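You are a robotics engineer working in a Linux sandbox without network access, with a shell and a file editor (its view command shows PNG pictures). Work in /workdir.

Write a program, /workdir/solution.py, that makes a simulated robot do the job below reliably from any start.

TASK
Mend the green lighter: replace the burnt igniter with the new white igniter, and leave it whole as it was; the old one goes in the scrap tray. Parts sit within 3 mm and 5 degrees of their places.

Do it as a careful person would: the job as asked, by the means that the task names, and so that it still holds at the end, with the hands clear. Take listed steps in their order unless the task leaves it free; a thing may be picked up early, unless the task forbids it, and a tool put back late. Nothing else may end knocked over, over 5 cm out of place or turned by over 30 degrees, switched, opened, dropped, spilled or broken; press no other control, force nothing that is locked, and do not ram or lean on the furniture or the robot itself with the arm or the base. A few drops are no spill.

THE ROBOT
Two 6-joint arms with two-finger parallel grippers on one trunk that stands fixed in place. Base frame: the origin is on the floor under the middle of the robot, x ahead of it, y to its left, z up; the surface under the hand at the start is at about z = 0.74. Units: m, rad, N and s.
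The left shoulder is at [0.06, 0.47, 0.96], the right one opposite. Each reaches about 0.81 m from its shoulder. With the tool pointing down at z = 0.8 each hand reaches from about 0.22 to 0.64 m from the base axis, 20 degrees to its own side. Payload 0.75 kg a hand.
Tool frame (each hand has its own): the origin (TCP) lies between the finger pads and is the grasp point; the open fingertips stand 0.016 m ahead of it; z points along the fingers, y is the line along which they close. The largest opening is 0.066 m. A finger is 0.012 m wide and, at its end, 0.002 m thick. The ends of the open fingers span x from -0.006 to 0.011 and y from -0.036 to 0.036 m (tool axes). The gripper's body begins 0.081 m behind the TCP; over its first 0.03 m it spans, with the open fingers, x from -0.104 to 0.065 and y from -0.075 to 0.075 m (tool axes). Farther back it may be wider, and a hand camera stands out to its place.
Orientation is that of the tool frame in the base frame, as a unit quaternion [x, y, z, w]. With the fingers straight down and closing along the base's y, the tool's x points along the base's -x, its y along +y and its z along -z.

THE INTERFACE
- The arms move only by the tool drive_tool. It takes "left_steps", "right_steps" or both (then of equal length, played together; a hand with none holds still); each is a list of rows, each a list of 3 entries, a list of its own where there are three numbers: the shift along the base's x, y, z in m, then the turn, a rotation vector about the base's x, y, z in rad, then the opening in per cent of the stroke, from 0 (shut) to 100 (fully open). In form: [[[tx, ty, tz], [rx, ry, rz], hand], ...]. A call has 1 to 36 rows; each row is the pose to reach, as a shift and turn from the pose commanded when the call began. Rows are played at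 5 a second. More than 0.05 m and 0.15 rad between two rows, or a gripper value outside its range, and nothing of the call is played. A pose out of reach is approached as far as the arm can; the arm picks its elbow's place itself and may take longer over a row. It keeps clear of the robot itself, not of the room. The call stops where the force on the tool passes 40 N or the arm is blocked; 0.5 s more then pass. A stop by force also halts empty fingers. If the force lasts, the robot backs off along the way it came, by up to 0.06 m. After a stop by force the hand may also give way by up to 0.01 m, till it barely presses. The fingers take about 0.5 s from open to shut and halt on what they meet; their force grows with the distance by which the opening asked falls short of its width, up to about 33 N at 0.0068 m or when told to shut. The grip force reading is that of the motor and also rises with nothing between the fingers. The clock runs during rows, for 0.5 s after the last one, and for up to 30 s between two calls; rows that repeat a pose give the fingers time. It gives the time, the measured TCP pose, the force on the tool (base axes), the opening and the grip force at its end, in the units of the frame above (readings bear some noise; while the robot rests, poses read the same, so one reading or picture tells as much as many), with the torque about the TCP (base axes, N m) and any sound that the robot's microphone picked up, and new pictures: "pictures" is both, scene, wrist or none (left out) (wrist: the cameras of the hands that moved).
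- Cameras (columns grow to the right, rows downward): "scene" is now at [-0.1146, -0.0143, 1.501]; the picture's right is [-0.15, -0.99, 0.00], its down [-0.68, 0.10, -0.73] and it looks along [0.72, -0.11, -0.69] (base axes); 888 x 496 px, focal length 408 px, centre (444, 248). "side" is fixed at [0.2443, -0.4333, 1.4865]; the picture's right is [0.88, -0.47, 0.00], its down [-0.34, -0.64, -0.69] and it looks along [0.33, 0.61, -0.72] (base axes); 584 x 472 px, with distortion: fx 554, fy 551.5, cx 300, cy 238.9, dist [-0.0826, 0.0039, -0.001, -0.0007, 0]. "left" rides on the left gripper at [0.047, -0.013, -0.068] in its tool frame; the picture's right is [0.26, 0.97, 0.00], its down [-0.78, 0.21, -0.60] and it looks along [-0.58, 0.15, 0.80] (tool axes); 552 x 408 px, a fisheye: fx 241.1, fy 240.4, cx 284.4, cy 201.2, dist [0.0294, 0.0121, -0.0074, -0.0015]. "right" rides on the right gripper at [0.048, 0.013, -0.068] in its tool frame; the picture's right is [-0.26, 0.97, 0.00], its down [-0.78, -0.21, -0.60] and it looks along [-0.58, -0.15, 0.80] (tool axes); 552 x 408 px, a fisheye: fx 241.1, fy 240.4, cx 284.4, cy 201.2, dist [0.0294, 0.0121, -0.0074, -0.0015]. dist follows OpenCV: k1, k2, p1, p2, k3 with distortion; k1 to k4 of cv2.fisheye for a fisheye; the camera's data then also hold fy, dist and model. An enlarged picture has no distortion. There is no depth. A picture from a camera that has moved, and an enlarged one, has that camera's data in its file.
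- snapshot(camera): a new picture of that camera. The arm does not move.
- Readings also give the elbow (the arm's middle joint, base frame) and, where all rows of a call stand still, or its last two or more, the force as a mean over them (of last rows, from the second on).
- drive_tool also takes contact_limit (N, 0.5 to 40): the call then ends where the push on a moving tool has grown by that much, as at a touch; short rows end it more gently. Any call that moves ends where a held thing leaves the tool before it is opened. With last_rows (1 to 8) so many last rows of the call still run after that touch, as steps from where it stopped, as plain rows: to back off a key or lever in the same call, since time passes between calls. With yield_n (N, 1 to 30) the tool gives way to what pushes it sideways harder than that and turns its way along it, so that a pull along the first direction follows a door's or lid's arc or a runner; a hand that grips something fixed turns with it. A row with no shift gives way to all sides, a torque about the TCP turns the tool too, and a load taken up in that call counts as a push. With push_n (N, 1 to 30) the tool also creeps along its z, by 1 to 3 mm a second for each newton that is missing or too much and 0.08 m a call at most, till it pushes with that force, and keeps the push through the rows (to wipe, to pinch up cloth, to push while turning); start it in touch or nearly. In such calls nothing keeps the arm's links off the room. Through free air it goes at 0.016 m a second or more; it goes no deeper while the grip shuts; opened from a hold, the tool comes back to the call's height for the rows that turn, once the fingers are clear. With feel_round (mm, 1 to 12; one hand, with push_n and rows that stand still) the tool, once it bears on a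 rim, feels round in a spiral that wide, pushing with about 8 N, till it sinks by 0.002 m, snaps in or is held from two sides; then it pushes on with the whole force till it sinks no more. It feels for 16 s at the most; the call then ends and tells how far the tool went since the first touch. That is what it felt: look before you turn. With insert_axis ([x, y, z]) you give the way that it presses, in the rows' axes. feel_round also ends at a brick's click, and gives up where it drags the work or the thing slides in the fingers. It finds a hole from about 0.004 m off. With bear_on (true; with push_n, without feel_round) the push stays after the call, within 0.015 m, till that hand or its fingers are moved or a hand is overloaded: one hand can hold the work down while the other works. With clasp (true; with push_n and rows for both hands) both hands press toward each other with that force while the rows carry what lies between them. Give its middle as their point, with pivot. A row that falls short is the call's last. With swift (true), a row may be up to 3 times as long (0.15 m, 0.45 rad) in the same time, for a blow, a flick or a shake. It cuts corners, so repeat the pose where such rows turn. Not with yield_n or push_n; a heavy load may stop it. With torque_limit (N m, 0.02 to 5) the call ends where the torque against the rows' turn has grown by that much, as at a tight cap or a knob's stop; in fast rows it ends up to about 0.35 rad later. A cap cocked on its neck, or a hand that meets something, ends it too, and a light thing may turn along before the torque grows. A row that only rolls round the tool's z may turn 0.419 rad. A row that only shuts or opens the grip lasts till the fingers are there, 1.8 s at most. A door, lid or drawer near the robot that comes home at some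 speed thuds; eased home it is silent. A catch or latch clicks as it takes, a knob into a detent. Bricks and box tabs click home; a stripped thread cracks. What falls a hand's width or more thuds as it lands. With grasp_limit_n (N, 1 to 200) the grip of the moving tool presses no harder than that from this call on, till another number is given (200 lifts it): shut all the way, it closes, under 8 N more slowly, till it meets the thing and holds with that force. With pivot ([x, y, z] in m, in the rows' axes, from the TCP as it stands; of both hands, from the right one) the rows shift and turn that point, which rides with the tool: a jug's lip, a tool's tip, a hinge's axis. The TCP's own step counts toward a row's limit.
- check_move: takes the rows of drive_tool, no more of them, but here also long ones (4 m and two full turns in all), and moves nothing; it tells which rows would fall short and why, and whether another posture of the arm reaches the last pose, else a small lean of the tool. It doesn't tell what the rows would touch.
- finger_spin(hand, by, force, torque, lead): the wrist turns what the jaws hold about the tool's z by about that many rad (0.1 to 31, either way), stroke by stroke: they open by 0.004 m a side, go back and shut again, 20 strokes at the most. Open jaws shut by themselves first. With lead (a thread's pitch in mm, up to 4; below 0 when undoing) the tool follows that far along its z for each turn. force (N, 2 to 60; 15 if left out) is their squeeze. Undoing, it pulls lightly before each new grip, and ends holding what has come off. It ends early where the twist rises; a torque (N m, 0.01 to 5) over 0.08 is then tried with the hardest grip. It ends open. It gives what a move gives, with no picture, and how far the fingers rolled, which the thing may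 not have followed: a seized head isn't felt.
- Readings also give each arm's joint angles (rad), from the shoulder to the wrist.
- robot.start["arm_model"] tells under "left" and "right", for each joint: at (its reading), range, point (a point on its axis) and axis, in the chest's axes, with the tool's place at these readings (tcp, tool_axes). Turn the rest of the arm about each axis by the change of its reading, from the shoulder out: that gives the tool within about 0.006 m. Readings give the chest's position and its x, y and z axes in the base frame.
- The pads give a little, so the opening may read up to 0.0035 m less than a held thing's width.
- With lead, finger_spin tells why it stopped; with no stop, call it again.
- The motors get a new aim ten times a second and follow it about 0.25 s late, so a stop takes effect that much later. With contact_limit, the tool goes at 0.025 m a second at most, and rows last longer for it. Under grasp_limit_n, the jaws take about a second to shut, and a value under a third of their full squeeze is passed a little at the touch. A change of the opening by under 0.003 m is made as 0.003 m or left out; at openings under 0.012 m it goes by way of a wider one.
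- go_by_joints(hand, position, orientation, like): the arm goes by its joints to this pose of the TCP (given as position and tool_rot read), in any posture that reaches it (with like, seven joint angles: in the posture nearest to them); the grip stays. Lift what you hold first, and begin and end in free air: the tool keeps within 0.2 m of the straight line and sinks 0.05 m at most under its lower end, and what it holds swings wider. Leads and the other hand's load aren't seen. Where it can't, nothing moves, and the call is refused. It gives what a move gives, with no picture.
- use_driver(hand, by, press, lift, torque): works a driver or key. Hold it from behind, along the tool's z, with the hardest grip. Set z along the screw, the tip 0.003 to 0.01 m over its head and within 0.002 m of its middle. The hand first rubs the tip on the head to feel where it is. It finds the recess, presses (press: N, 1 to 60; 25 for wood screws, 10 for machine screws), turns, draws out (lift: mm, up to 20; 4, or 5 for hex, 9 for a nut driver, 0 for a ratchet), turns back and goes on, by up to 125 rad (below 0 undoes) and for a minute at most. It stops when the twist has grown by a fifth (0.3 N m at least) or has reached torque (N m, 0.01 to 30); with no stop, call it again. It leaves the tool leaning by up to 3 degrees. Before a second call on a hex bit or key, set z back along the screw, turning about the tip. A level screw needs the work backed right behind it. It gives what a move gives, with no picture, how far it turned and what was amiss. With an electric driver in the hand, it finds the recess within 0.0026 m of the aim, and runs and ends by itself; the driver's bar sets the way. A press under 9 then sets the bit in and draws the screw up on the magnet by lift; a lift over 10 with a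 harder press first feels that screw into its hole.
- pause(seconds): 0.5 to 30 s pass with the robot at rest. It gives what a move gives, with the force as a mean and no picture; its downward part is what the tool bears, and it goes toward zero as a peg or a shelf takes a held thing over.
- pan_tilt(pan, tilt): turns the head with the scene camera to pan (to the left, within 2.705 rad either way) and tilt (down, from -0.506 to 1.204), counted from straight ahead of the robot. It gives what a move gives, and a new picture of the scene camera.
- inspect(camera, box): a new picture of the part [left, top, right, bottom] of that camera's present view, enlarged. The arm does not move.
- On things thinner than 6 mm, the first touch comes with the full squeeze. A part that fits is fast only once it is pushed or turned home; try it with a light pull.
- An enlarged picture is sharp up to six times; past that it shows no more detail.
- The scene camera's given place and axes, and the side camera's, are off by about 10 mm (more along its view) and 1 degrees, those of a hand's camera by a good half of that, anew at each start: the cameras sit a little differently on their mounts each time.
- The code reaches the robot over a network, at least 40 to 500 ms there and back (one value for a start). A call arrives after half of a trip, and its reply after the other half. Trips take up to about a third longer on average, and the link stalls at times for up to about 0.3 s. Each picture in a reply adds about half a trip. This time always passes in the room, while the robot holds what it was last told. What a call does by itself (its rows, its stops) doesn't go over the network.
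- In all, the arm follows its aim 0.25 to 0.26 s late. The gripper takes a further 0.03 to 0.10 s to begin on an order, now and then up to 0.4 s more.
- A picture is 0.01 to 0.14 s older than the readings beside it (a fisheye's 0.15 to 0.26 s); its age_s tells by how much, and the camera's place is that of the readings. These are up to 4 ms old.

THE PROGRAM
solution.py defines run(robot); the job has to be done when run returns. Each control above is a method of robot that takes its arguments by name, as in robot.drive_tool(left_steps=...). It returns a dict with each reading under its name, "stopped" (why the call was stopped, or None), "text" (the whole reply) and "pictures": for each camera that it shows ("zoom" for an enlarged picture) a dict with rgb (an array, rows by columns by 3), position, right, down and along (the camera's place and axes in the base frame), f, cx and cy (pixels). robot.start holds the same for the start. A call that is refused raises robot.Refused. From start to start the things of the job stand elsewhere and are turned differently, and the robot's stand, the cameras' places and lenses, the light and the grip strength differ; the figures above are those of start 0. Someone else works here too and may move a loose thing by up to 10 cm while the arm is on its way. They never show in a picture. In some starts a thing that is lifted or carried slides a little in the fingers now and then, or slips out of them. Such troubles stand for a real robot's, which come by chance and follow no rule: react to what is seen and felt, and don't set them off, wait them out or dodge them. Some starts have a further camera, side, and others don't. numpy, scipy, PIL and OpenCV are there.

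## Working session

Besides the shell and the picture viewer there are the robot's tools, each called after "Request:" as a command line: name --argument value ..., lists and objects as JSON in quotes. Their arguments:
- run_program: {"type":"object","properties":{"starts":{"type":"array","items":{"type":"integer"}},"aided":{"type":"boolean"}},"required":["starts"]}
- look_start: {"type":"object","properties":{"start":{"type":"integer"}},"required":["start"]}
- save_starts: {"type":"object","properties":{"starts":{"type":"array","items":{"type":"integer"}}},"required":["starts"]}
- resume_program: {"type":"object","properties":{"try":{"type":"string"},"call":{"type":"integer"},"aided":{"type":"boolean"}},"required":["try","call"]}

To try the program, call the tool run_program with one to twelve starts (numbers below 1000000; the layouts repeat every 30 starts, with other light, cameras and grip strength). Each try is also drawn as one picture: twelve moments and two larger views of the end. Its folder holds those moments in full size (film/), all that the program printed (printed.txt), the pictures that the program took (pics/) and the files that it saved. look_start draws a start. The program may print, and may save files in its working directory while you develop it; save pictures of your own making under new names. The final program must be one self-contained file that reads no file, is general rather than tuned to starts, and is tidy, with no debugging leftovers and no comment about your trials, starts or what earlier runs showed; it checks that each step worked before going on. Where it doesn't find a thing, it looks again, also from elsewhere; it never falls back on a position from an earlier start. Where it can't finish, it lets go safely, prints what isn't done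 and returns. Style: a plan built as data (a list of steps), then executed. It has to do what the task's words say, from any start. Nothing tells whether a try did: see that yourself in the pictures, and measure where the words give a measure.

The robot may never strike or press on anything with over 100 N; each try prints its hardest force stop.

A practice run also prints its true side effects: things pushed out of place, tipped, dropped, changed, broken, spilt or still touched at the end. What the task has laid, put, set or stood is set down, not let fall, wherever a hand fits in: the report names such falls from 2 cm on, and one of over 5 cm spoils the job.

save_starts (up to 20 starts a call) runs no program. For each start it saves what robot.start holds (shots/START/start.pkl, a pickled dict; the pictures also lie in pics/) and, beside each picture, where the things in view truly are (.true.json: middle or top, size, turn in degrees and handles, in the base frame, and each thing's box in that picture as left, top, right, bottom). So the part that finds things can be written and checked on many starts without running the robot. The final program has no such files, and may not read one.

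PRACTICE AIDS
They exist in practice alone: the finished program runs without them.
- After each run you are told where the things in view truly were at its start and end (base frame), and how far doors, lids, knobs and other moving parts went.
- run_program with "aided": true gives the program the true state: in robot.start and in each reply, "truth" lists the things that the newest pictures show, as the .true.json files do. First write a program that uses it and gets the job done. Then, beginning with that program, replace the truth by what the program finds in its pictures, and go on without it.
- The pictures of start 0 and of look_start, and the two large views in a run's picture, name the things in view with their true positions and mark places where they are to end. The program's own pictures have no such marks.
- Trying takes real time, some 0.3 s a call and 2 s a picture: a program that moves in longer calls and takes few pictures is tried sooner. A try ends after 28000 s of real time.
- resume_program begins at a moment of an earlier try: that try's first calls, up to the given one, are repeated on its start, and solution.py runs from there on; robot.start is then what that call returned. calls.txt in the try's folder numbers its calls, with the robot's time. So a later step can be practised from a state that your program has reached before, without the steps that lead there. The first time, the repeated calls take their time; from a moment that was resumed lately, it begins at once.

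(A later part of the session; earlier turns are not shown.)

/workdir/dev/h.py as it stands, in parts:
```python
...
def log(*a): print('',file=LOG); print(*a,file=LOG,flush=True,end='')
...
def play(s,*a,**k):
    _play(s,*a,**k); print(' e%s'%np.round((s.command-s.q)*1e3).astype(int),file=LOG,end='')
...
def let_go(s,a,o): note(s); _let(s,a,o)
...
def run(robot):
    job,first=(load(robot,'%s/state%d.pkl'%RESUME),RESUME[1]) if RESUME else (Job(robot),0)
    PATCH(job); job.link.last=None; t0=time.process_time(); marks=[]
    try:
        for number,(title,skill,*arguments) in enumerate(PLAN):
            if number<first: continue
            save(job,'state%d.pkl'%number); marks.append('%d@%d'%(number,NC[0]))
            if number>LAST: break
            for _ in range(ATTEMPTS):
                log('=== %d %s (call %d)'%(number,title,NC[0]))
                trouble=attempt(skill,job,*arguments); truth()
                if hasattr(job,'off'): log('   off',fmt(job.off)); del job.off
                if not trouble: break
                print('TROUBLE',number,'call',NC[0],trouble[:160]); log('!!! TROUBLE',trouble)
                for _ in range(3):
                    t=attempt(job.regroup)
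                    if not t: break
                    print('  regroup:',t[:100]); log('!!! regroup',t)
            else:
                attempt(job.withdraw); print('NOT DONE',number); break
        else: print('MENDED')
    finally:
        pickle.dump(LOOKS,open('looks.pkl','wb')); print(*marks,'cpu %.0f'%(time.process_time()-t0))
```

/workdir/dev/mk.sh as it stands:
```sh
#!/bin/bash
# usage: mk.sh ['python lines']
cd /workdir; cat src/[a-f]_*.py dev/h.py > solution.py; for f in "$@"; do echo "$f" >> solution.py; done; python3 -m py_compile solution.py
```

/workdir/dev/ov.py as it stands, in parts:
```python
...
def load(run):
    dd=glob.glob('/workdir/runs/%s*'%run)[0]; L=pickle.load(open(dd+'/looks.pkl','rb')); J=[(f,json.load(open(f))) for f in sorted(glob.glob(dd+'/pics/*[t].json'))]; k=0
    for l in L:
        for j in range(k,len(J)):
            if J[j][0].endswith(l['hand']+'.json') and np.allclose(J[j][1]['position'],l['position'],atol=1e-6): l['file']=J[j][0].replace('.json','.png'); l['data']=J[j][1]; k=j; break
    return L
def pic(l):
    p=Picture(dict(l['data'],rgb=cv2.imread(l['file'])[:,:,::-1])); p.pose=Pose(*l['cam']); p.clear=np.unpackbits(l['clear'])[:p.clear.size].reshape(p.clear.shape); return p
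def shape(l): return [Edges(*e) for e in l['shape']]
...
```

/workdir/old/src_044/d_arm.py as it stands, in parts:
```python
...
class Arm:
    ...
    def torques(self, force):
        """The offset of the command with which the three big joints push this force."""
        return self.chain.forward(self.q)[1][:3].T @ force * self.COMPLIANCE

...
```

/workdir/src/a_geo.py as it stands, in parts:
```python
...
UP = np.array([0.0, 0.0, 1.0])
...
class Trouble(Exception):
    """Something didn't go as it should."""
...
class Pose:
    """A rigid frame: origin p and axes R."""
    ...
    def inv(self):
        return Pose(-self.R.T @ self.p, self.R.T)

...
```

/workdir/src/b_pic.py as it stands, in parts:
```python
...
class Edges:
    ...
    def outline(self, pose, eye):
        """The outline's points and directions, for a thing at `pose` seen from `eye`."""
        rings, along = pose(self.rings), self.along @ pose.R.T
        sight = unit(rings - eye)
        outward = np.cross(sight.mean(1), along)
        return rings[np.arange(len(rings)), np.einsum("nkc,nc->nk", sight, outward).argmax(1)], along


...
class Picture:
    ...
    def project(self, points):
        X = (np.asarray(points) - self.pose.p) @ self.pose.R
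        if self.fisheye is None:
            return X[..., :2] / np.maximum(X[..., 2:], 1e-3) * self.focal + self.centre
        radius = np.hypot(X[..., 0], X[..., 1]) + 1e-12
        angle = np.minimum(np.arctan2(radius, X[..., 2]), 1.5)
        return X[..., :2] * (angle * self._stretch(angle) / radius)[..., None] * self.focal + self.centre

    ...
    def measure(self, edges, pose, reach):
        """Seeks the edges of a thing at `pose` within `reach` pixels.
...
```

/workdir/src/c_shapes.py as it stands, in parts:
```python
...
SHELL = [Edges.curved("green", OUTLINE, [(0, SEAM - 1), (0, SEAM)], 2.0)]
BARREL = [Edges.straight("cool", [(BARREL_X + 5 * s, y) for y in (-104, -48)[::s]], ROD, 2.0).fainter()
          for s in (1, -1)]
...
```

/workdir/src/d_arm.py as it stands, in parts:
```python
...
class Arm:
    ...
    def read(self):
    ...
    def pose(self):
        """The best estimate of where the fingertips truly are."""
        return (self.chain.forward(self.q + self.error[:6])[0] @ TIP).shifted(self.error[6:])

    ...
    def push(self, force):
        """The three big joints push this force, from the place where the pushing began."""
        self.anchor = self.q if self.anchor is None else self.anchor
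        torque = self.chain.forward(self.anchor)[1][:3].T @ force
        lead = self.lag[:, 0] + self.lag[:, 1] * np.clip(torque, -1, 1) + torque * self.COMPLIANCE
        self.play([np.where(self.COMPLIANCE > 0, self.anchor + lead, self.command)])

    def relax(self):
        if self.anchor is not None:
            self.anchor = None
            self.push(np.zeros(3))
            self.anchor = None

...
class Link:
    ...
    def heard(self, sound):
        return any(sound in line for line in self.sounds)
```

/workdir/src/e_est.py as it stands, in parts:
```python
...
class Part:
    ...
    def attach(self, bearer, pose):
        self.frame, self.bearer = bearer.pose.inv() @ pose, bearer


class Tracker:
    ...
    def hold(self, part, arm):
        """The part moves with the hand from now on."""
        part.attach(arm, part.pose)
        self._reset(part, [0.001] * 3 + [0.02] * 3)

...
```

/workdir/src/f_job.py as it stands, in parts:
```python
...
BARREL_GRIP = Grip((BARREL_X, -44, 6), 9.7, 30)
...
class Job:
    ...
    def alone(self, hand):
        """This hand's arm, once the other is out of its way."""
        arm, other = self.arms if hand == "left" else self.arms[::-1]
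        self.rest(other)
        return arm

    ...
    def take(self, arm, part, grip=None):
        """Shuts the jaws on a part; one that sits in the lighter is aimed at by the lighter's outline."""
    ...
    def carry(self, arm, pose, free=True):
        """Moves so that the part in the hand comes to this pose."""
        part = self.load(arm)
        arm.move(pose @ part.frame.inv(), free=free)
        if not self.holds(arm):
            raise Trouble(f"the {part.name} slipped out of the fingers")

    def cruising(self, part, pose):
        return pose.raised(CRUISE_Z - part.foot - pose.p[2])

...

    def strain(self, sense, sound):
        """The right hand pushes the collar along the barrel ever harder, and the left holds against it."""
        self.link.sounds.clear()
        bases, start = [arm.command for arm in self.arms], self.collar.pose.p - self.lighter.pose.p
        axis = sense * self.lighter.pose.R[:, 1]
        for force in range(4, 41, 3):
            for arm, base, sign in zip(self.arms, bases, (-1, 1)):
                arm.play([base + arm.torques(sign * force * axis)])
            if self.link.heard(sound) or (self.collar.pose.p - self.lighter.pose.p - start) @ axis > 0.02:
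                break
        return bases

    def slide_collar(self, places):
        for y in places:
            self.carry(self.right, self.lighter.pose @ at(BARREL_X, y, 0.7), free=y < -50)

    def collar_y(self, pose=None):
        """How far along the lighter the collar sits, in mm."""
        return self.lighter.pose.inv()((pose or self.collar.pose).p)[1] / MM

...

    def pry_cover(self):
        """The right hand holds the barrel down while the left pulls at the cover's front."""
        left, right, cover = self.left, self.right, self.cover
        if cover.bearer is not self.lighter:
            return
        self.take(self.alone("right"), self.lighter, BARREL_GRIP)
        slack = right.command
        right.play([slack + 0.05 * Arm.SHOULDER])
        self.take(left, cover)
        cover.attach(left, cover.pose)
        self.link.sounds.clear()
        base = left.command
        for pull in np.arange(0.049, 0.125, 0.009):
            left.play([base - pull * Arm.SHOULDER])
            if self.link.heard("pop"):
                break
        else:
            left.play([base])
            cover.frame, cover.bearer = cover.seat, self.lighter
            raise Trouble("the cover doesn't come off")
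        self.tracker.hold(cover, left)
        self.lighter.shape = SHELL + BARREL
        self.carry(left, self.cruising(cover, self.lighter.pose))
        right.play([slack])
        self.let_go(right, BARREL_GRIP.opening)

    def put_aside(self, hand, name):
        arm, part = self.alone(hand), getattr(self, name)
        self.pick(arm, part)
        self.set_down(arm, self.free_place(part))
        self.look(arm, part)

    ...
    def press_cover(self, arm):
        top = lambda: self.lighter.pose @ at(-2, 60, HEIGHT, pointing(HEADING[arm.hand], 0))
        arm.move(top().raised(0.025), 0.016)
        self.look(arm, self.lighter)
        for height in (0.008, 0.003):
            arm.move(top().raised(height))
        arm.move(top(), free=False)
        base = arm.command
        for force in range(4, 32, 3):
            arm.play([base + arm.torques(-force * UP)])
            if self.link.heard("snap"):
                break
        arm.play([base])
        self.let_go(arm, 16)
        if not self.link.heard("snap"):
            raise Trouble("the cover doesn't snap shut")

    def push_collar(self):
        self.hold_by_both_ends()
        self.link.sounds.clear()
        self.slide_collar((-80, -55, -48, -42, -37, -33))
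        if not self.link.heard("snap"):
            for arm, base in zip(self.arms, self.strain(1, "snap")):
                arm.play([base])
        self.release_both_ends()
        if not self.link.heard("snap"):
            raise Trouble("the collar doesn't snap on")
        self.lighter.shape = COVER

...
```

Request:
run_program --starts '[3,5,6,7,8,9]' --aided true

```text
start 3: the program crashed; ended at 105 s after 58 calls; force stops 0; side effects: gl shell was pushed out of place; gl shell is still touched; gl cover is still touched; gl collar is still touched; picture: runs/053_start3/film.png
truly, at the start (base frame, m): white igniter middle [0.485, 0.285, 0.757], turned -90.0 degrees; red trigger middle [0.574, 0.172, 0.764], turned -90.0 degrees; green case cover middle [0.572, 0.202, 0.771], turned -90.0 degrees; nose collar middle [0.565, 0.116, 0.764], turned 88.0 degrees; scrap tray top [0.485, -0.135, 0.755], turned -90.0 degrees; scrap tray middle [0.485, -0.135, 0.762], turned -90.0 degrees; gas lighter board middle [0.555, 0.12, 0.745], turned -90.0 degrees; green lighter middle [0.572, 0.146, 0.76], turned -90.0 degrees
truly, at the end (base frame, m): white igniter middle [0.485, 0.285, 0.757], turned -90.0 degrees; red trigger middle [0.362, -0.016, 0.753], turned -90.0 degrees; green case cover middle [0.359, 0.014, 0.76], turned -90.0 degrees; nose collar middle [0.352, -0.072, 0.753], turned -25.0 degrees; scrap tray top [0.485, -0.135, 0.755], turned -90.0 degrees; green lighter middle [0.359, -0.042, 0.749], turned -90.0 degrees; scrap tray middle [0.485, -0.135, 0.762], turned -90.0 degrees; gas lighter board middle [0.555, 0.12, 0.745], turned -90.0 degrees
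0@0 1@12 2@37 cpu 17
Traceback (most recent call last):
  File "solution.py", line 1261, in run
    trouble=attempt(skill,job,*arguments); truth()
  File "solution.py", line 1159, in attempt
    action(*arguments)
    ~~~~~~^^^^^^^^^^^^
  File "solution.py", line 997, in pull_collar
    bases = self.strain(-1, "pop")
  File "solution.py", line 906, in strain
    arm.play([base + arm.torques(sign * force * axis)])
                     ^^^^^^^^^^^
AttributeError: 'Arm' object has no attribute 'torques'

start 5: the program crashed; ended at 106 s after 62 calls; force stops 0; side effects: gl shell was pushed out of place; gl shell is still touched; gl cover is still touched; gl collar is still touched; picture: runs/053_start5/film.png
truly, at the start (base frame, m): white igniter middle [0.485, 0.284, 0.757], turned -90.0 degrees; red trigger middle [0.575, 0.171, 0.764], turned -90.0 degrees; green case cover middle [0.572, 0.202, 0.771], turned -90.0 degrees; nose collar middle [0.565, 0.116, 0.764], turned 88.0 degrees; scrap tray top [0.485, -0.135, 0.755], turned -90.0 degrees; scrap tray middle [0.485, -0.135, 0.762], turned -90.0 degrees; gas lighter board middle [0.555, 0.12, 0.745], turned -90.0 degrees; green lighter middle [0.572, 0.146, 0.76], turned -90.0 degrees
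truly, at the end (base frame, m): white igniter middle [0.485, 0.284, 0.757], turned -90.0 degrees; red trigger middle [0.368, -0.017, 0.754], turned -91.0 degrees; green case cover middle [0.365, 0.013, 0.76], turned -91.0 degrees; nose collar middle [0.357, -0.073, 0.753], turned 111.0 degrees; scrap tray top [0.485, -0.135, 0.755], turned -90.0 degrees; green lighter middle [0.365, -0.043, 0.749], turned -91.0 degrees; scrap tray middle [0.485, -0.135, 0.762], turned -90.0 degrees; gas lighter board middle [0.555, 0.12, 0.745], turned -90.0 degrees; gas lighter leaflet middle [0.804, 0.068, 0.873], turned -88.0 degrees
0@0 1@12 2@41 cpu 17
Traceback (most recent call last):
  File "solution.py", line 1261, in run
    trouble=attempt(skill,job,*arguments); truth()
  File "solution.py", line 1159, in attempt
    action(*arguments)
    ~~~~~~^^^^^^^^^^^^
  File "solution.py", line 997, in pull_collar
    bases = self.strain(-1, "pop")
  File "solution.py", line 906, in strain
    arm.play([base + arm.torques(sign * force * axis)])
                     ^^^^^^^^^^^
AttributeError: 'Arm' object has no attribute 'torques'

start 6: the program crashed; ended at 91 s after 58 calls; force stops 0; side effects: gl shell was pushed out of place; gl shell is still touched; gl cover is still touched; gl collar is still touched; picture: runs/053_start6/film.png
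truly, at the start (base frame, m): white igniter middle [0.485, 0.284, 0.757], turned -90.0 degrees; red trigger middle [0.575, 0.171, 0.764], turned -90.0 degrees; green case cover middle [0.572, 0.202, 0.771], turned -90.0 degrees; nose collar middle [0.565, 0.116, 0.764], turned 88.0 degrees; scrap tray top [0.485, -0.135, 0.755], turned -90.0 degrees; scrap tray middle [0.485, -0.135, 0.762], turned -90.0 degrees; gas lighter board middle [0.555, 0.12, 0.745], turned -90.0 degrees; green lighter middle [0.572, 0.146, 0.76], turned -90.0 degrees
truly, at the end (base frame, m): white igniter middle [0.485, 0.284, 0.757], turned -90.0 degrees; red trigger middle [0.362, -0.017, 0.753], turned -90.0 degrees; green case cover middle [0.359, 0.013, 0.76], turned -90.0 degrees; nose collar middle [0.352, -0.073, 0.753], turned 81.0 degrees; scrap tray top [0.485, -0.135, 0.755], turned -90.0 degrees; green lighter middle [0.359, -0.043, 0.749], turned -90.0 degrees; scrap tray middle [0.485, -0.135, 0.762], turned -90.0 degrees; gas lighter board middle [0.555, 0.12, 0.745], turned -90.0 degrees
0@0 1@12 2@37 cpu 17
Traceback (most recent call last):
  File "solution.py", line 1261, in run
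    trouble=attempt(skill,job,*arguments); truth()
  File "solution.py", line 1159, in attempt
    action(*arguments)
    ~~~~~~^^^^^^^^^^^^
  File "solution.py", line 997, in pull_collar
    bases = self.strain(-1, "pop")
  File "solution.py", line 906, in strain
    arm.play([base + arm.torques(sign * force * axis)])
                     ^^^^^^^^^^^
AttributeError: 'Arm' object has no attribute 'torques'

start 7: the program crashed; ended at 109 s after 57 calls; force stops 0; side effects: gl shell was pushed out of place; gl shell is still touched; gl cover is still touched; gl collar is still touched; picture: runs/053_start7/film.png
truly, at the start (base frame, m): white igniter middle [0.485, 0.284, 0.757], turned -90.0 degrees; red trigger middle [0.575, 0.171, 0.764], turned -90.0 degrees; green case cover middle [0.572, 0.202, 0.771], turned -90.0 degrees; nose collar middle [0.565, 0.116, 0.764], turned 88.0 degrees; scrap tray top [0.485, -0.135, 0.755], turned -90.0 degrees; scrap tray middle [0.485, -0.135, 0.762], turned -90.0 degrees; gas lighter board middle [0.555, 0.12, 0.745], turned -90.0 degrees; green lighter middle [0.572, 0.146, 0.76], turned -90.0 degrees
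truly, at the end (base frame, m): white igniter middle [0.485, 0.284, 0.757], turned -90.0 degrees; red trigger middle [0.363, -0.022, 0.753], turned -90.0 degrees; green case cover middle [0.36, 0.008, 0.76], turned -90.0 degrees; nose collar middle [0.353, -0.078, 0.753], turned 3.0 degrees; scrap tray top [0.485, -0.135, 0.755], turned -90.0 degrees; green lighter middle [0.36, -0.048, 0.749], turned -90.0 degrees; scrap tray middle [0.485, -0.135, 0.762], turned -90.0 degrees; gas lighter board middle [0.555, 0.12, 0.745], turned -90.0 degrees; gas lighter leaflet middle [0.805, 0.102, 0.873], turned -89.0 degrees
0@0 1@12 2@36 cpu 18
Traceback (most recent call last):
  File "solution.py", line 1261, in run
    trouble=attempt(skill,job,*arguments); truth()
  File "solution.py", line 1159, in attempt
    action(*arguments)
    ~~~~~~^^^^^^^^^^^^
  File "solution.py", line 997, in pull_collar
    bases = self.strain(-1, "pop")
  File "solution.py", line 906, in strain
    arm.play([base + arm.torques(sign * force * axis)])
                     ^^^^^^^^^^^
AttributeError: 'Arm' object has no attribute 'torques'

start 8: the program crashed; ended at 138 s after 126 calls; force stops 0; side effects: gl shell was pushed out of place; gl shell is still touched; gl cover is still touched; gl collar is still touched; picture: runs/053_start8/film.png
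truly, at the start (base frame, m): white igniter middle [0.485, 0.284, 0.757], turned -90.0 degrees; red trigger middle [0.575, 0.171, 0.764], turned -90.0 degrees; green case cover middle [0.572, 0.202, 0.771], turned -90.0 degrees; nose collar middle [0.565, 0.116, 0.764], turned 88.0 degrees; scrap tray top [0.485, -0.135, 0.755], turned -90.0 degrees; scrap tray middle [0.485, -0.135, 0.762], turned -90.0 degrees; gas lighter board middle [0.555, 0.12, 0.745], turned -90.0 degrees; green lighter middle [0.572, 0.146, 0.76], turned -90.0 degrees
truly, at the end (base frame, m): white igniter middle [0.485, 0.284, 0.757], turned -90.0 degrees; red trigger middle [0.364, -0.011, 0.753], turned -91.0 degrees; green case cover middle [0.362, 0.02, 0.76], turned -91.0 degrees; nose collar middle [0.353, -0.066, 0.753], turned 76.0 degrees; scrap tray top [0.485, -0.135, 0.755], turned -90.0 degrees; green lighter middle [0.361, -0.036, 0.749], turned -91.0 degrees; scrap tray middle [0.485, -0.135, 0.762], turned -90.0 degrees; gas lighter board middle [0.555, 0.12, 0.745], turned -90.0 degrees; gas lighter leaflet middle [0.81, 0.083, 0.873], turned -90.0 degrees
TROUBLE 1 call 33 the lighter isn't where it should be
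TROUBLE 1 call 62 the lighter isn't where it should be
0@0 1@12 2@93 cpu 17
Traceback (most recent call last):
  File "solution.py", line 1261, in run
    trouble=attempt(skill,job,*arguments); truth()
  File "solution.py", line 1159, in attempt
    action(*arguments)
    ~~~~~~^^^^^^^^^^^^
  File "solution.py", line 997, in pull_collar
    bases = self.strain(-1, "pop")
  File "solution.py", line 906, in strain
    arm.play([base + arm.torques(sign * force * axis)])
                     ^^^^^^^^^^^
AttributeError: 'Arm' object has no attribute 'torques'

start 9: the program crashed; ended at 82 s after 61 calls; force stops 0; side effects: gl shell was pushed out of place; gl shell is still touched; gl cover is still touched; gl collar is still touched; picture: runs/053_start9/film.png
truly, at the start (base frame, m): white igniter middle [0.485, 0.285, 0.757], turned -90.0 degrees; red trigger middle [0.574, 0.172, 0.764], turned -90.0 degrees; green case cover middle [0.572, 0.202, 0.771], turned -90.0 degrees; nose collar middle [0.565, 0.116, 0.764], turned 88.0 degrees; scrap tray top [0.485, -0.135, 0.755], turned -90.0 degrees; scrap tray middle [0.485, -0.135, 0.762], turned -90.0 degrees; gas lighter board middle [0.555, 0.12, 0.745], turned -90.0 degrees; green lighter middle [0.572, 0.146, 0.76], turned -90.0 degrees
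truly, at the end (base frame, m): white igniter middle [0.485, 0.285, 0.757], turned -90.0 degrees; red trigger middle [0.361, -0.02, 0.754], turned -92.0 degrees; green case cover middle [0.36, 0.011, 0.76], turned -91.0 degrees; nose collar middle [0.35, -0.075, 0.753], turned 130.0 degrees; scrap tray top [0.485, -0.135, 0.755], turned -90.0 degrees; green lighter middle [0.358, -0.045, 0.749], turned -91.0 degrees; scrap tray middle [0.485, -0.135, 0.762], turned -90.0 degrees; gas lighter board middle [0.555, 0.12, 0.745], turned -90.0 degrees
0@0 1@12 2@40 cpu 16
Traceback (most recent call last):
  File "solution.py", line 1261, in run
    trouble=attempt(skill,job,*arguments); truth()
  File "solution.py", line 1159, in attempt
    action(*arguments)
    ~~~~~~^^^^^^^^^^^^
  File "solution.py", line 997, in pull_collar
    bases = self.strain(-1, "pop")
  File "solution.py", line 906, in strain
    arm.play([base + arm.torques(sign * force * axis)])
                     ^^^^^^^^^^^
AttributeError: 'Arm' object has no attribute 'torques'
```

```bash
cd /workdir && cat dev/sub.py && cat > dev/sub.py <<'E'
def _path(f): return '/workdir/'+(f if '/' in f else 'src/'+f)
def sub(f,*pairs):
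    s=open(_path(f)).read()
    for a,b in pairs:
        assert s.count(a)==1,(s.count(a),a)
        s=s.replace(a,b)
    open(_path(f),'w').write(s)
def between(f,a,b,new):
    s=open(_path(f)).read(); i=s.index(a); j=s.index(b,i)
    open(_path(f),'w').write(s[:i]+new+s[j:])
E
python3 - <<'E'
exec(open('dev/sub.py').read())
between('src/f_job.py','    def strain(self','    def slide_collar','''    def strain(self, sense, sound):
        """The right hand pushes the collar along the barrel ever harder, and the left holds against it."""
        self.link.sounds.clear()
        start, axis = self.collar_y(), sense * self.lighter.pose.R[:, 1]
        for force in range(4, 32, 2):
            self.left.push(-force * axis)
            self.right.push(force * axis)
            if self.link.heard(sound) or sense * (self.collar_y() - start) > 20:
                break
        self.force = force
        self.left.push(np.zeros(3))

''')
sub('src/f_job.py',('''            bases = self.strain(-1, "pop")
            self.left.play([bases[0]])
''','''            self.strain(-1, "pop")
'''),
('''            for arm, base in zip(self.arms, self.strain(1, "snap")):
                arm.play([base])
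''','''            self.strain(1, "snap")
'''),
('''        base = arm.command
        for force in range(4, 32, 3):
            arm.play([base + arm.torques(-force * UP)])
            if self.link.heard("snap"):
                break
        arm.play([base])
''','''        for force in range(4, 26, 2):
            arm.push(-force * UP)
            if self.link.heard("snap"):
                break
        self.force = force
'''))
between('src/f_job.py','    def pry_cover(self','    def put_aside','''    def pry_cover(self):
        """The right hand holds the barrel down while the left pulls straight up at the cover's front."""
        left, right, cover = self.left, self.right, self.cover
        if cover.bearer is not self.lighter:
            return
        self.take(self.alone("right"), self.lighter, BARREL_GRIP)
        right.push(-10 * UP)
        self.take(left, cover)
        self.link.sounds.clear()
        in_hand, start = left.pose.inv() @ cover.pose, left.pose.p[2] - right.pose.p[2]
        loose = lambda: self.link.heard("pop") or left.pose.p[2] - right.pose.p[2] > start + 0.014
        for force in range(4, 22, 2):
            right.push(-min(8 + 1.4 * force, 26) * UP)
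            left.push(force * UP)
            if loose():
                break
        else:
            left.relax()
        self.force = force
        if not loose():
            raise Trouble("the cover doesn't come off")
        cover.attach(left, left.pose @ in_hand)
        self.tracker.hold(cover, left)
        self.lighter.shape = SHELL + BARREL
        self.carry(left, self.cruising(cover, self.lighter.pose))
        self.let_go(right, BARREL_GRIP.opening)

''')
sub('dev/h.py',("                if not trouble: break\n","                if hasattr(job,'force'): log('   force',job.force); marks.append('f%d'%job.force); del job.force\n                if not trouble: break\n"))
E
grep -n "torques\|SHOULDER" src/*.py; python3 -m pyflakes --version; bash dev/mk.sh 'ATTEMPTS=4' 'LAST=3'; sed -n '/=== 1 /,/=== 2 /p' runs/053_start8/log.txt | cut -c1-190 | head -90
```

```text
def sub(f,*pairs):
    f='/workdir/src/'+f if '/' not in f else f
    s=open(f).read()
    for a,b in pairs:
        assert s.count(a)==1,(f,a,s.count(a)); s=s.replace(a,b)
    open(f,'w').write(s)
def between(f,a,b,new):
    f='/workdir/src/'+f; s=open(f).read(); assert s.count(a)==1,(a,s.count(a)); i=s.index(a); j=s.index(b,i); open(f,'w').write(s[:i]+new+s[j:])
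=== 1 lay the lighter where both hands reach it (call 12)
  #13 t34 L n6 tip[570.7 249.1 859.8] F[-14 4 0] w66.0  e[-12 8 -10 25 -6 -22] miss [0.8 -0.8 -4.2 -0.2 -0.0 -0.5] 
    fit[4] #14 L board r11 ok 1.00 n138 chi1 d[-0.3 -0.9 -0.7 0.0 -0.1 0.1] tipd[0.0 1.2 0.6] 
    seek lighter 0.97 [569.5 143.1 751.0][0.0 0.0 1.3]
    fit[5] #14 L lighter r4 ok 0.99 n183 chi0 d[-1.5 0.3 -0.0 0.0 -0.0 -1.2] tipd[0.6 0.0 -0.0] [568.6 143.4 751.0][0.0 -0.0 0.1]
  #15 t36 L n5 tip[567.4 199.3 805.3] F[-12 5 2] w66.0  e[-3 8 -18 31 -6 -17] miss [-0.6 3.9 -2.7 0.4 0.1 -0.1] 
    fit[6] #16 L lighter r4 ok 0.99 n183 chi3 d[-0.2 0.2 -1.3 -0.0 0.1 -0.1] tipd[-0.1 -0.3 1.3] [568.5 143.4 751.0][0.0 -0.0 0.1]
    fit[7] #16 L board r6 ok 1.00 n127 chi1 d[0.1 -0.1 -0.1 0.1 -0.1 0.0] tipd[-0.0 0.1 0.0] 
  #17 t37 L n2 tip[566.9 195.7 784.5] F[4 -1 4] w66.0  e[-3 13 -13 27 -2 -23] miss [-0.9 0.3 0.5 -0.1 0.1 0.4] 
    fit[8] #18 L lighter r4 ok 0.99 n183 chi1 d[-0.2 -0.2 0.3 0.0 -0.0 0.0] tipd[0.0 0.1 -0.3] [568.2 143.2 751.0][0.0 -0.0 0.1]
    fit[9] #18 L board r6 ok 1.00 n76 chi1 d[-0.4 0.1 0.1 0.0 -0.0 -0.0] tipd[0.3 -0.1 -0.1] 
  #19 t38 L n2 tip[567.9 196.0 771.0] F[-6 2 3] w66.0  e[-2 12 -18 29 -5 -23] miss [0.1 0.8 0.1 0.0 0.1 0.2] 
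  #20 t39 L n2 tip[568.4 195.3 762.6] F[-6 3 3] w66.0  e[-4 13 -18 31 -2 -27] miss [0.6 0.1 0.6 0.1 -0.1 0.2] 
  #21 t40 L n2 tip[569.1 194.6 760.1] F[-2 2 3] w66.0  e[-5 16 -18 33 1 -29] miss [1.3 -0.6 2.1 0.0 -0.4 0.2] 
    fit[10] #22 L lighter r4 ok 0.99 n180 chi1 d[0.1 0.6 0.1 0.0 -0.0 -0.0] tipd[0.0 -0.0 -0.2] [568.7 143.8 750.9][0.0 -0.0 0.1]
    fit[11] #22 L board r6 ok 1.00 n43 chi0 d[0.1 -0.0 -0.1 0.0 -0.0 -0.0] tipd[-0.1 -0.0 0.0] 
  #23 t42 L n2 tip[567.8 196.2 766.9] F[3 -2 -6] w66.0  e[-9 -32 -18 29 4 -23] miss [-0.1 0.4 -4.1 0.1 0.1 0.1] 
  #24 t42 L n2 tip[569.6 195.5 764.3] F[4 0 4] w66.0  e[-7 16 -19 22 3 -14] miss [1.8 -0.3 2.4 -0.5 -0.5 -0.1] 
  #25 t44 L n2 tip[568.2 195.4 757.7] F[-1 1 3] w66.0  e[-4 14 -19 25 3 -18] miss [0.3 -0.4 -0.3 -0.1 -0.2 -0.0] 
    fit[12] #26 L lighter r4 ok 0.99 n178 chi1 d[-0.2 0.0 -0.2 0.0 0.0 0.0] tipd[0.0 -0.0 0.2] [568.5 143.8 750.9][0.0 -0.0 0.1]
    fit[13] #26 L board r6 ok 1.00 n44 chi1 d[-0.2 0.0 -0.1 0.0 0.0 0.0] tipd[0.1 -0.0 0.1] 
  #27 t45 L n5 tip[568.2 195.3 757.5] F[-10 4 5] w49.3  e[-4 13 -19 24 4 -18]
    fit[14] #28 L lighter(held) r4 ok 0.93 n153 chi0 d[0.2 -0.1 0.0 0.0 0.1 0.0] tipd[0.0 0.0 0.0] [568.7 143.6 751.0][0.0 0.1 0.2]
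    fit[15] #28 L board r6 ok 1.00 n44 chi0 d[0.0 -0.0 0.0 0.0 -0.0 0.0] tipd[-0.0 -0.0 -0.0] 
  #29 t47 L n2 tip[568.6 194.7 759.4] F[-3 1 -5] w49.0  e[-4 -39 -13 25 1 -18] miss [0.3 -0.6 -2.1 -0.0 0.1 -0.1] touch
  #30 t48 L n2 tip[567.1 195.3 764.3] F[7 -2 -7] w49.0  e[-4 -44 -3 28 -1 -22] miss [-1.1 -0.0 -5.2 0.2 0.5 -0.0] touch
  #31 t49 L n3 tip[566.3 195.2 786.2] F[3 1 -6] w49.0  e[-10 -42 -8 23 0 -22] miss [-1.9 -0.1 -5.3 0.1 0.7 0.1] 
  #32 t52 L n13 tip[361.5 9.4 797.4] F[8 -8 -6] w49.0  e[-4 -39 4 47 -19 -48] miss [3.1 -2.3 5.9 0.2 -0.2 0.3] 
    fit[16] #33 L lighter(held) r4 NO 0.55 n89 chi2 d[-0.0 0.0 0.0 -0.0 0.0 -0.0] tipd[0.0 0.0 0.0] 
    fit[17] #33 L lighter(held) r11 NO 0.55 n89 chi2 d[-0.0 0.0 0.0 -0.0 0.0 -0.0] tipd[0.0 0.0 0.0] 
    fit[18] #33 L lighter(held) r24 NO 0.56 n91 chi1 d[-0.0 0.0 0.0 -0.0 0.0 -0.0] tipd[0.0 0.0 0.0] 
   TRUTH white ign [485 284 757] y-90 t0 | red trigg [369 -15 807] y-91 t0 | green cas [367 15 813] y-91 t0 | nose coll [359 -71 807] y-26 t90 | scrap tra [485 -135 762] y-90 t0 | green lig 
!!! TROUBLE the lighter isn't where it should be
  #34 t53 L n2 tip[357.0 14.3 787.5] F[1 -3 2] w49.0  e[-10 7 -2 47 -9 -44] miss [-1.4 2.6 -4.0 0.3 0.0 -0.0] 
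  #35 t54 L n3 tip[356.2 16.2 757.2] F[-6 7 3] w49.0  e[-10 8 -10 59 -21 -59] miss [-2.2 4.5 -3.3 0.9 0.5 0.1] 
  #36 t56 L n2 tip[357.3 13.6 750.4] F[-4 6 3] w49.0  e[-4 9 -9 61 -20 -62] miss [-1.1 2.0 -1.1 0.4 0.2 0.1] 
  #37 t56 L n2 tip[358.3 12.0 744.5] F[-3 3 3] w49.0  e[-4 9 -10 57 -14 -56] miss [-0.1 0.3 -0.4 -0.0 -0.1 0.0] touch
  #38 t57 L n2 tip[358.3 11.2 744.4] F[-1 2 4] w49.0  e[-4 13 -9 53 -12 -55] miss [-0.1 -0.5 1.9 -0.3 -0.1 0.1] touch
  #39 t59 L n5 tip[357.7 10.9 744.0] F[-1 4 3] w66.0  e[-6 12 -9 57 -12 -60]
  #40 t60 L n2 tip[358.2 8.7 761.3] F[5 -8 -4] w66.0  e[-7 -31 2 53 -20 -57] miss [0.5 -2.2 5.3 -0.5 -0.1 0.0] touch
  #41 t61 L n3 tip[359.6 8.9 799.5] F[2 -3 -5] w66.0  e[-8 -28 -7 45 -12 -45] miss [1.9 -2.1 6.5 -0.9 -0.4 -0.0] 
=== 1 lay the lighter where both hands reach it (call 41)
  #42 t63 L n4 tip[360.1 54.8 857.4] F[6 -8 -3] w66.0  e[-9 -28 8 33 -13 -37] miss [1.5 -4.0 4.4 -0.9 -0.2 -0.2] 
    fit[19] #43 L board r11 ok 1.00 n110 chi4 d[-3.3 3.0 -1.1 0.1 0.3 0.1] tipd[2.3 -1.5 0.2] 
    seek lighter 0.98 [359.1 -42.4 740.0][0.0 0.0 -1.3]
    fit[20] #43 L lighter r4 ok 1.00 n184 chi1 d[0.4 -0.6 -1.5 0.1 0.0 0.0] tipd[-0.2 -0.4 1.3] [359.4 -43.6 740.0][-0.0 -0.0 -1.2]
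  #44 t65 L n5 tip[356.1 12.5 788.7] F[-5 8 4] w66.0  e[-4 10 -13 37 -15 -39] miss [-3.8 4.2 -8.3 0.9 0.7 0.0] 
    fit[21] #45 L lighter r4 ok 0.99 n183 chi3 d[-0.1 0.0 -1.5 0.1 0.1 -0.1] tipd[0.1 -0.2 1.4] [359.6 -43.9 740.0][0.0 -0.0 -1.2]
    fit[22] #45 L board r6 ok 1.00 n53 chi1 d[0.8 0.0 0.1 -0.0 -0.0 0.0] tipd[-0.7 -0.1 -0.1] 
  #46 t66 L n2 tip[360.7 8.7 773.1] F[-3 5 4] w66.0  e[-10 12 -9 50 -14 -47] miss [1.3 0.7 0.2 0.2 -0.3 -0.0] 
    fit[23] #47 L lighter r4 ok 0.99 n183 chi0 d[-0.1 0.2 -0.0 0.1 0.1 0.1] tipd[0.0 -0.1 0.0] [358.9 -43.8 740.0][0.0 0.0 -1.2]
    fit[24] #47 L board r6 ok 1.00 n44 chi0 d[-0.1 0.1 -0.1 -0.0 0.0 0.0] tipd[0.0 0.0 0.0] 
  #48 t67 L n2 tip[360.6 8.9 760.6] F[1 -1 3] w66.0  e[-9 13 0 56 -16 -59] miss [1.3 0.7 0.7 0.2 -0.1 0.4] 
  #49 t68 L n2 tip[358.1 9.7 750.0] F[0 2 4] w66.0  e[-3 11 -1 54 -24 -54] miss [-1.3 1.5 -1.0 0.4 0.4 -0.2] 
  #50 t69 L n2 tip[357.9 10.0 745.9] F[-2 3 3] w66.0  e[-3 11 0 57 -28 -57] miss [-1.5 1.7 -1.1 0.5 0.4 -0.2] 
    fit[25] #51 L lighter r4 ok 0.99 n175 chi0 d[0.3 0.3 -0.2 0.0 0.0 0.1] tipd[0.0 -0.1 0.2] [359.2 -43.5 740.0][0.0 -0.0 -1.1]
    fit[26] #51 L board r6 ok 1.00 n28 chi0 d[0.2 0.1 0.0 -0.0 0.0 0.0] tipd[-0.2 0.0 -0.0] 
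  #52 t70 L n2 tip[358.4 7.0 760.6] F[4 -4 -5] w66.0  e[-5 -35 1 46 -20 -48] miss [-1.1 -1.5 0.6 -0.2 0.1 -0.1] 
  #53 t71 L n2 tip[361.3 9.4 748.9] F[-1 1 3] w66.0  e[-6 7 0 49 -16 -48] miss [1.8 0.9 -2.0 -0.0 -0.1 0.1] 
  #54 t72 L n2 tip[359.9 8.8 746.2] F[1 1 4] w66.0  e[-3 9 0 54 -17 -54] miss [0.4 0.3 -0.8 0.1 -0.1 0.1] 
    fit[27] #55 L lighter r4 ok 0.99 n176 chi0 d[-0.4 0.1 -0.2 0.0 -0.0 -0.0] tipd[0.0 -0.1 0.1] [358.6 -43.5 740.0][0.0 -0.0 -1.2]
    fit[28] #55 L board r6 ok 1.00 n29 chi1 d[-0.2 0.1 -0.1 0.0 0.0 0.0] tipd[0.2 -0.0 0.1] 
  #56 t74 L n5 tip[360.0 8.7 746.2] F[0 2 4] w49.0  e[-3 8 0 54 -17 -56]
    fit[29] #57 L lighter(held) r4 ok 0.99 n161 chi0 d[0.5 0.1 -0.1 0.1 -0.1 -0.1] tipd[0.0 0.0 0.0] [359.2 -43.4 739.9][0.1 -0.1 -1.3]
    fit[30] #57 L board r6 ok 1.00 n15 chi0 d[0.1 -0.0 0.1 -0.0 -0.0 0.0] tipd[-0.1 0.0 -0.1] 
  #58 t75 L n2 tip[360.0 8.5 748.0] F[2 -3 -7] w49.0  e[-4 -41 0 48 -12 -46] miss [0.1 -0.2 -2.1 0.0 -0.2 -0.1] touch
  #59 t76 L n2 tip[360.6 8.5 757.5] F[4 -4 -7] w49.0  e[-8 -39 1 51 -16 -48] miss [0.8 -0.2 -0.7 0.0 -0.1 -0.1] touch
  #60 t78 L n3 tip[361.2 6.5 791.7] F[0 0 -7] w49.0  e[-8 -41 0 46 -17 -44] miss [1.4 -2.3 0.3 -0.3 -0.2 -0.2] 
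  #61 t78 L n2 tip[360.2 10.5 793.3] F[7 -11 -5] w49.0  e[-7 -42 16 47 -29 -40] miss [1.9 -1.6 2.0 -0.1 -0.1 -0.4] 
    fit[31] #62 L lighter(held) r4 NO 0.54 n88 chi2 d[0.0 0.0 0.0 -0.0 -0.0 -0.0] tipd[0.0 0.0 0.0] 
    fit[32] #62 L lighter(held) r11 NO 0.55 n89 chi2 d[0.0 0.0 0.0 -0.0 -0.0 -0.0] tipd[0.0 0.0 0.0] 
    fit[33] #62 L lighter(held) r24 NO 0.55 n90 chi1 d[0.0 0.0 0.0 -0.0 -0.0 -0.0] tipd[0.0 0.0 0.0] 
   TRUTH white ign [485 284 757] y-90 t0 | red trigg [366 -13 800] y-91 t0 | green cas [364 18 806] y-91 t0 | nose coll [355 -68 800] y-125 t90 | scrap tra [485 -135 762] y-90 t0 | green lig
!!! TROUBLE the lighter isn't where it should be
  #63 t80 L n2 tip[358.6 11.2 792.7] F[8 -8 -6] w49.0  e[-3 -39 11 48 -25 -42] miss [0.3 -0.8 1.4 -0.1 -0.1 -0.1] 
  #64 t81 L n4 tip[357.3 13.1 759.4] F[3 -1 3] w49.0  e[-5 8 3 56 -19 -56] miss [-1.0 1.1 -0.9 0.2 0.0 0.3] 
  #65 t82 L n2 tip[356.0 13.8 749.7] F[-5 6 3] w49.0  e[-10 9 -8 58 -22 -57] miss [-2.2 1.8 -1.6 0.4 0.2 -0.0] 
  #66 t83 L n2 tip[358.8 11.9 746.2] F[-4 6 5] w49.0  e[-8 12 -8 53 -16 -55] miss [0.5 -0.2 1.4 -0.2 -0.1 0.3] touch
  #67 t85 L n5 tip[358.9 12.1 744.9] F[-6 7 2] w66.0  e[-8 9 -7 54 -16 -54]
  #68 t86 L n2 tip[361.6 10.4 760.9] F[6 -8 -6] w66.0  e[-9 -32 6 58 -11 -63] miss [2.6 -1.7 3.9 -0.4 -0.5 0.6] touch
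  #69 t87 L n3 tip[359.4 9.9 796.8] F[-2 0 -6] w66.0  e[-9 -33 -3 47 -16 -51] miss [0.5 -2.2 3.8 -0.6 -0.2 0.2] 
=== 1 lay the lighter where both hands reach it (call 69)
  #70 t88 L n4 tip[360.6 56.5 856.6] F[8 -9 -4] w66.0  e[-7 -30 5 32 -7 -38] miss [1.3 -2.6 3.6 -1.0 -0.4 -0.1] 
    fit[34] #71 L board r11 ok 1.00 n106 chi0 d[-0.2 0.6 0.1 0.1 0.0 -0.1] tipd[0.3 -0.6 -0.0] 
    seek lighter 0.98 [357.8 -42.0 740.0][0.0 0.0 -1.3]
    fit[35] #71 L lighter r4 ok 1.00 n184 chi2 d[0.9 -0.1 1.2 -0.1 0.0 0.6] tipd[-0.2 0.4 -1.0] [358.6 -41.6 740.0][0.0 -0.0 -0.6]
  #72 t91 L n5 tip[355.3 13.9 790.7] F[-6 9 2] w66.0  e[-3 9 -13 36 -15 -39] miss [-3.3 3.4 -6.4 0.8 0.6 -0.1] 
    fit[36] #73 L lighter r4 ok 0.99 n183 chi2 d[-0.1 0.0 -1.2 0.1 0.1 -0.1] tipd[0.1 -0.2 1.1] [358.6 -41.9 740.0][0.0 0.0 -0.7]
    fit[37] #73 L board r6 ok 1.00 n52 chi1 d[0.5 -0.0 0.1 -0.0 -0.0 0.0] tipd[-0.5 -0.0 -0.0] 
  #74 t92 L n2 tip[360.8 9.9 774.1] F[-4 3 3] w66.0  e[-7 9 -3 51 -17 -48] miss [2.6 -0.2 1.0 0.1 -0.4 -0.1] 
python3.13: No module named pyflakes
```

```bash
cd /workdir && cat dev/ov.py | head -40; python3 dev/ov.py 053_start8 2 1.6 16 14 31 35
```

```text
"""python3 dev/ov.py run cols scale fit-idx...   (overlay of logged fits -> /tmp/m.png)"""
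import sys,glob,json,pickle
for f in sorted(glob.glob('/workdir/src/[a-f]_*.py')): exec(open(f).read())
np.set_printoptions(precision=4, suppress=True, linewidth=170)
def load(run):
    dd=glob.glob('/workdir/runs/%s*'%run)[0]; L=pickle.load(open(dd+'/looks.pkl','rb')); J=[(f,json.load(open(f))) for f in sorted(glob.glob(dd+'/pics/*[t].json'))]; k=0
    for l in L:
        for j in range(k,len(J)):
            if J[j][0].endswith(l['hand']+'.json') and np.allclose(J[j][1]['position'],l['position'],atol=1e-6): l['file']=J[j][0].replace('.json','.png'); l['data']=J[j][1]; k=j; break
    return L
def pic(l):
    p=Picture(dict(l['data'],rgb=cv2.imread(l['file'])[:,:,::-1])); p.pose=Pose(*l['cam']); p.clear=np.unpackbits(l['clear'])[:p.clear.size].reshape(p.clear.shape); return p
def shape(l): return [Edges(*e) for e in l['shape']]
def draw(p,sets,s=2,crop=True):
    im=cv2.resize(p.rgb.astype(np.uint8),None,fx=s,fy=s,interpolation=cv2.INTER_CUBIC); U=[]
    for shape,pose in sets:
        for e in shape:
            X,sl,off,f=p.measure(e,pose,2); U+=list(p.project(X))
            for u,o,ff in zip(p.project(X),off,f): cv2.circle(im,tuple(np.round(((u+0.5)*s-0.5)*8).astype(int).tolist()),8,(255,255,0) if ff and abs(o)<1 else (255,0,255),-1,cv2.LINE_AA,3)
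    if crop and U:
        a=(np.maximum(np.min(U,0)-40,0)*s).astype(int); b=((np.max(U,0)+40)*s).astype(int); im=im[a[1]:b[1],a[0]:b[0]]
    return np.ascontiguousarray(im)
def top(p,pose,x0,x1,y0,y1,z,res):
    X,Y=np.meshgrid(np.arange(x1,x0,-res),np.arange(y1,y0,-res),indexing='ij')
    uv=p.project(pose(np.stack([X,Y,np.full_like(X,z,dtype=float)],-1)*MM)).astype(np.float32)
    im=cv2.remap(p.rgb,uv[...,0],uv[...,1],cv2.INTER_CUBIC).clip(0,255).astype(np.uint8)
    for y in range(int(np.ceil(y0/10))*10,int(y1)+1,10): c=int((y1-y)/res); cv2.line(im,(c,0),(c,10),(255,255,0),1); cv2.putText(im,str(y),(c+2,22),0,0.4,(255,255,0),1)
    for x in range(int(np.ceil(x0/5))*5,int(x1)+1,5): r=int((x1-x)/res); cv2.line(im,(0,r),(10,r),(255,255,0),1); cv2.putText(im,str(x),(12,r+4),0,0.4,(255,255,0),1)
    return im
def sheet(ims,cols,out='/tmp/m.png'):
    h=max(i.shape[0] for i in ims); w=max(i.shape[1] for i in ims); ims=[np.pad(i,((0,h-i.shape[0]),(0,w-i.shape[1]),(0,0))) for i in ims]
    while len(ims)%cols: ims.append(ims[0]*0)
    cv2.imwrite(out,np.vstack([np.hstack(ims[i:i+cols]) for i in range(0,len(ims),cols)])[:,:,::-1])
if __name__=='__main__' and len(sys.argv)>4:
    L=load(sys.argv[1]); ims=[]
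    for i in sys.argv[4:]:
        l=L[int(i.rstrip('f'))]; im=draw(pic(l),[(shape(l),Pose(*l['pose']))],float(sys.argv[3]),not i.endswith('f')); cv2.putText(im,i,(4,14),0,0.5,(0,255,255),1); ims.append(im)
    sheet(ims,int(sys.argv[2]))
```

View /tmp/m.png

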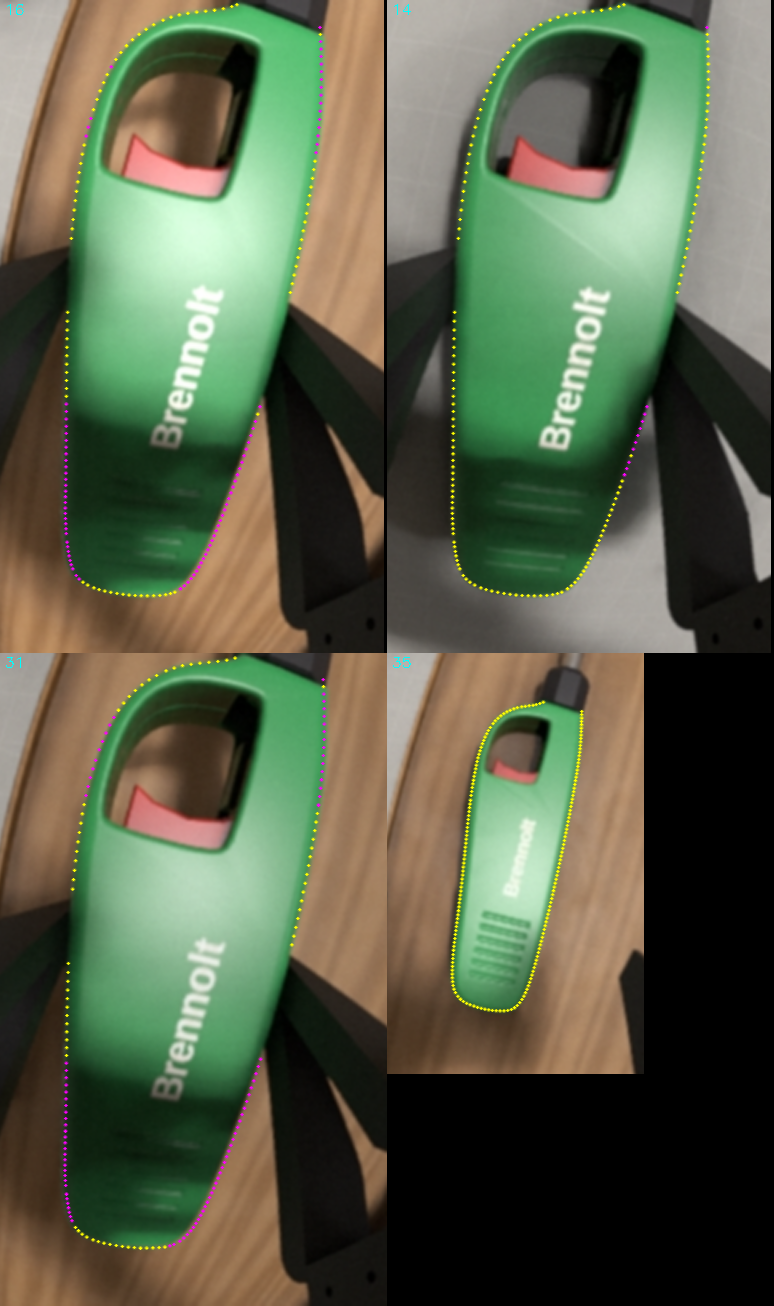

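```bash
cd /workdir && cat > /tmp/t.py <<'E'
import sys; sys.argv=['']
exec(open('dev/ov.py').read())
np.set_printoptions(precision=1,linewidth=220)
L=load('053_start8')
for i in (16,14):
    l=L[i]; p=pic(l); e=shape(l)[0]; pose=Pose(*l['pose'])
    raw=cv2.imread(l['file'])[:,:,::-1].astype(np.float32)
    for gam in (1,1.5,2.2):
        lin=cv2.GaussianBlur((raw/255)**gam*255,(0,0),0.7); r,g,b=lin.transpose(2,0,1); p.channels['green']=(g-.6*r-.4*b)/6
        X,sl,off,f=p.measure(e,pose,4); print(i,gam,np.mean(f&(abs(off)<1)),off[::4])
l=L[16]; p=pic(l); X,al=shape(l)[0].outline(Pose(*l['pose']),p.pose.p); uv=p.project(X); raw=cv2.imread(l['file'])[:,:,::-1]
for k in (60,120):
    u,v=np.round(uv[k]).astype(int); print(k,uv[k]); print(raw[v,u-6:u+7].T)
E
python3 /tmp/t.py
```

```text
16 1 0.4817073170731707 [-0.2 -0.3  0.  -0.5 -0.8 -0.9 -1.  -0.7 -0.2 -0.3  0.6  0.4  1.   1.2  1.8  2.   2.   2.   2.3  1.6  0.4  0.4  0.2 -0.3 -1.1 -2.1 -1.9 -1.9 -2.  -1.7 -2.  -1.5 -1.2  0.3  0.5  0.7  0.9  1.   1.2  1.4  1.6]
16 1.5 0.5548780487804879 [-0.2 -0.2  0.1 -0.4 -0.7 -0.8 -0.9 -0.6 -0.1 -0.1  0.5  0.5  1.5  2.   2.1  2.2  2.4  2.2  2.5  2.   0.6  0.4  0.2 -0.1 -0.9 -1.7 -1.5 -1.5 -1.2 -1.  -1.1 -0.9 -0.6  0.4  0.7  0.7  1.   1.1  1.6  1.4  1.7]
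16 2.2 0.5853658536585366 [-0.3 -0.2  0.3 -0.1 -0.5 -0.5 -0.5 -0.3  0.1  0.3  0.4  0.7  1.9  2.3  2.3  2.6  2.6  2.9  2.7  2.5  1.   0.5  0.2  0.2 -0.6 -1.1 -1.1 -1.1 -0.8 -0.5 -0.5 -0.3  0.   0.6  0.9  1.   1.1  1.2  1.9  1.5  1.7]
14 1 0.9329268292682927 [-0.2 -0.   0.1  0.1 -0.   0.  -0.1  0.2  0.1  0.3 -0.4 -0.3 -0.5 -0.6  0.1  0.  -0.4  0.4 -0.4 -0.5 -0.1  0.3  0.4  0.4  0.  -0.  -0.3 -0.1 -0.3 -0.  -0.7 -1.4 -1.1  0.3  0.1  0.2  0.  -0.   0.  -0.4 -0.3]
14 1.5 0.7926829268292683 [-0.2 -0.3  0.2  0.2  0.1  0.1 -0.2  0.2  0.1 -0.3 -0.7 -0.5 -0.9 -0.6  0.2  0.5  0.3  0.8  0.5  0.5  0.4  0.6  0.8  0.8  0.8  0.5  0.4  0.5  0.   0.4  0.3 -0.2 -3.9  0.4  0.2  0.3  0.1  0.   0.1 -0.3 -0.3]
14 2.2 0.42073170731707316 [-0.2 -0.4  0.5  0.6  0.4  0.2 -0.2  0.1 -0.  -0.8 -1.6 -2.2 -2.  -4.4  0.8  0.7  0.5  0.9  1.4  1.2  1.   1.3  1.4  1.5  1.7  1.1  1.3  1.2  0.4  0.7  0.7  0.9 -4.5  0.4  0.5  0.4  0.3  0.1  0.2  0.1  0.1]
60 [217.1 274.7]
[[80 79 78 77 78 68 49 34 33 28 26 25 18]
 [61 60 60 63 73 73 60 51 51 48 46 46 39]
 [42 41 43 47 56 55 42 31 32 28 25 25 20]]
120 [314.8 321.5]
[[ 30  33  39  57 105 152 176 182 184 187 187 186 185]
 [ 63  63  61  66  95 125 138 139 139 142 144 143 142]
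 [ 35  36  33  37  64  91 101 100  99 102 103 101 101]]
```

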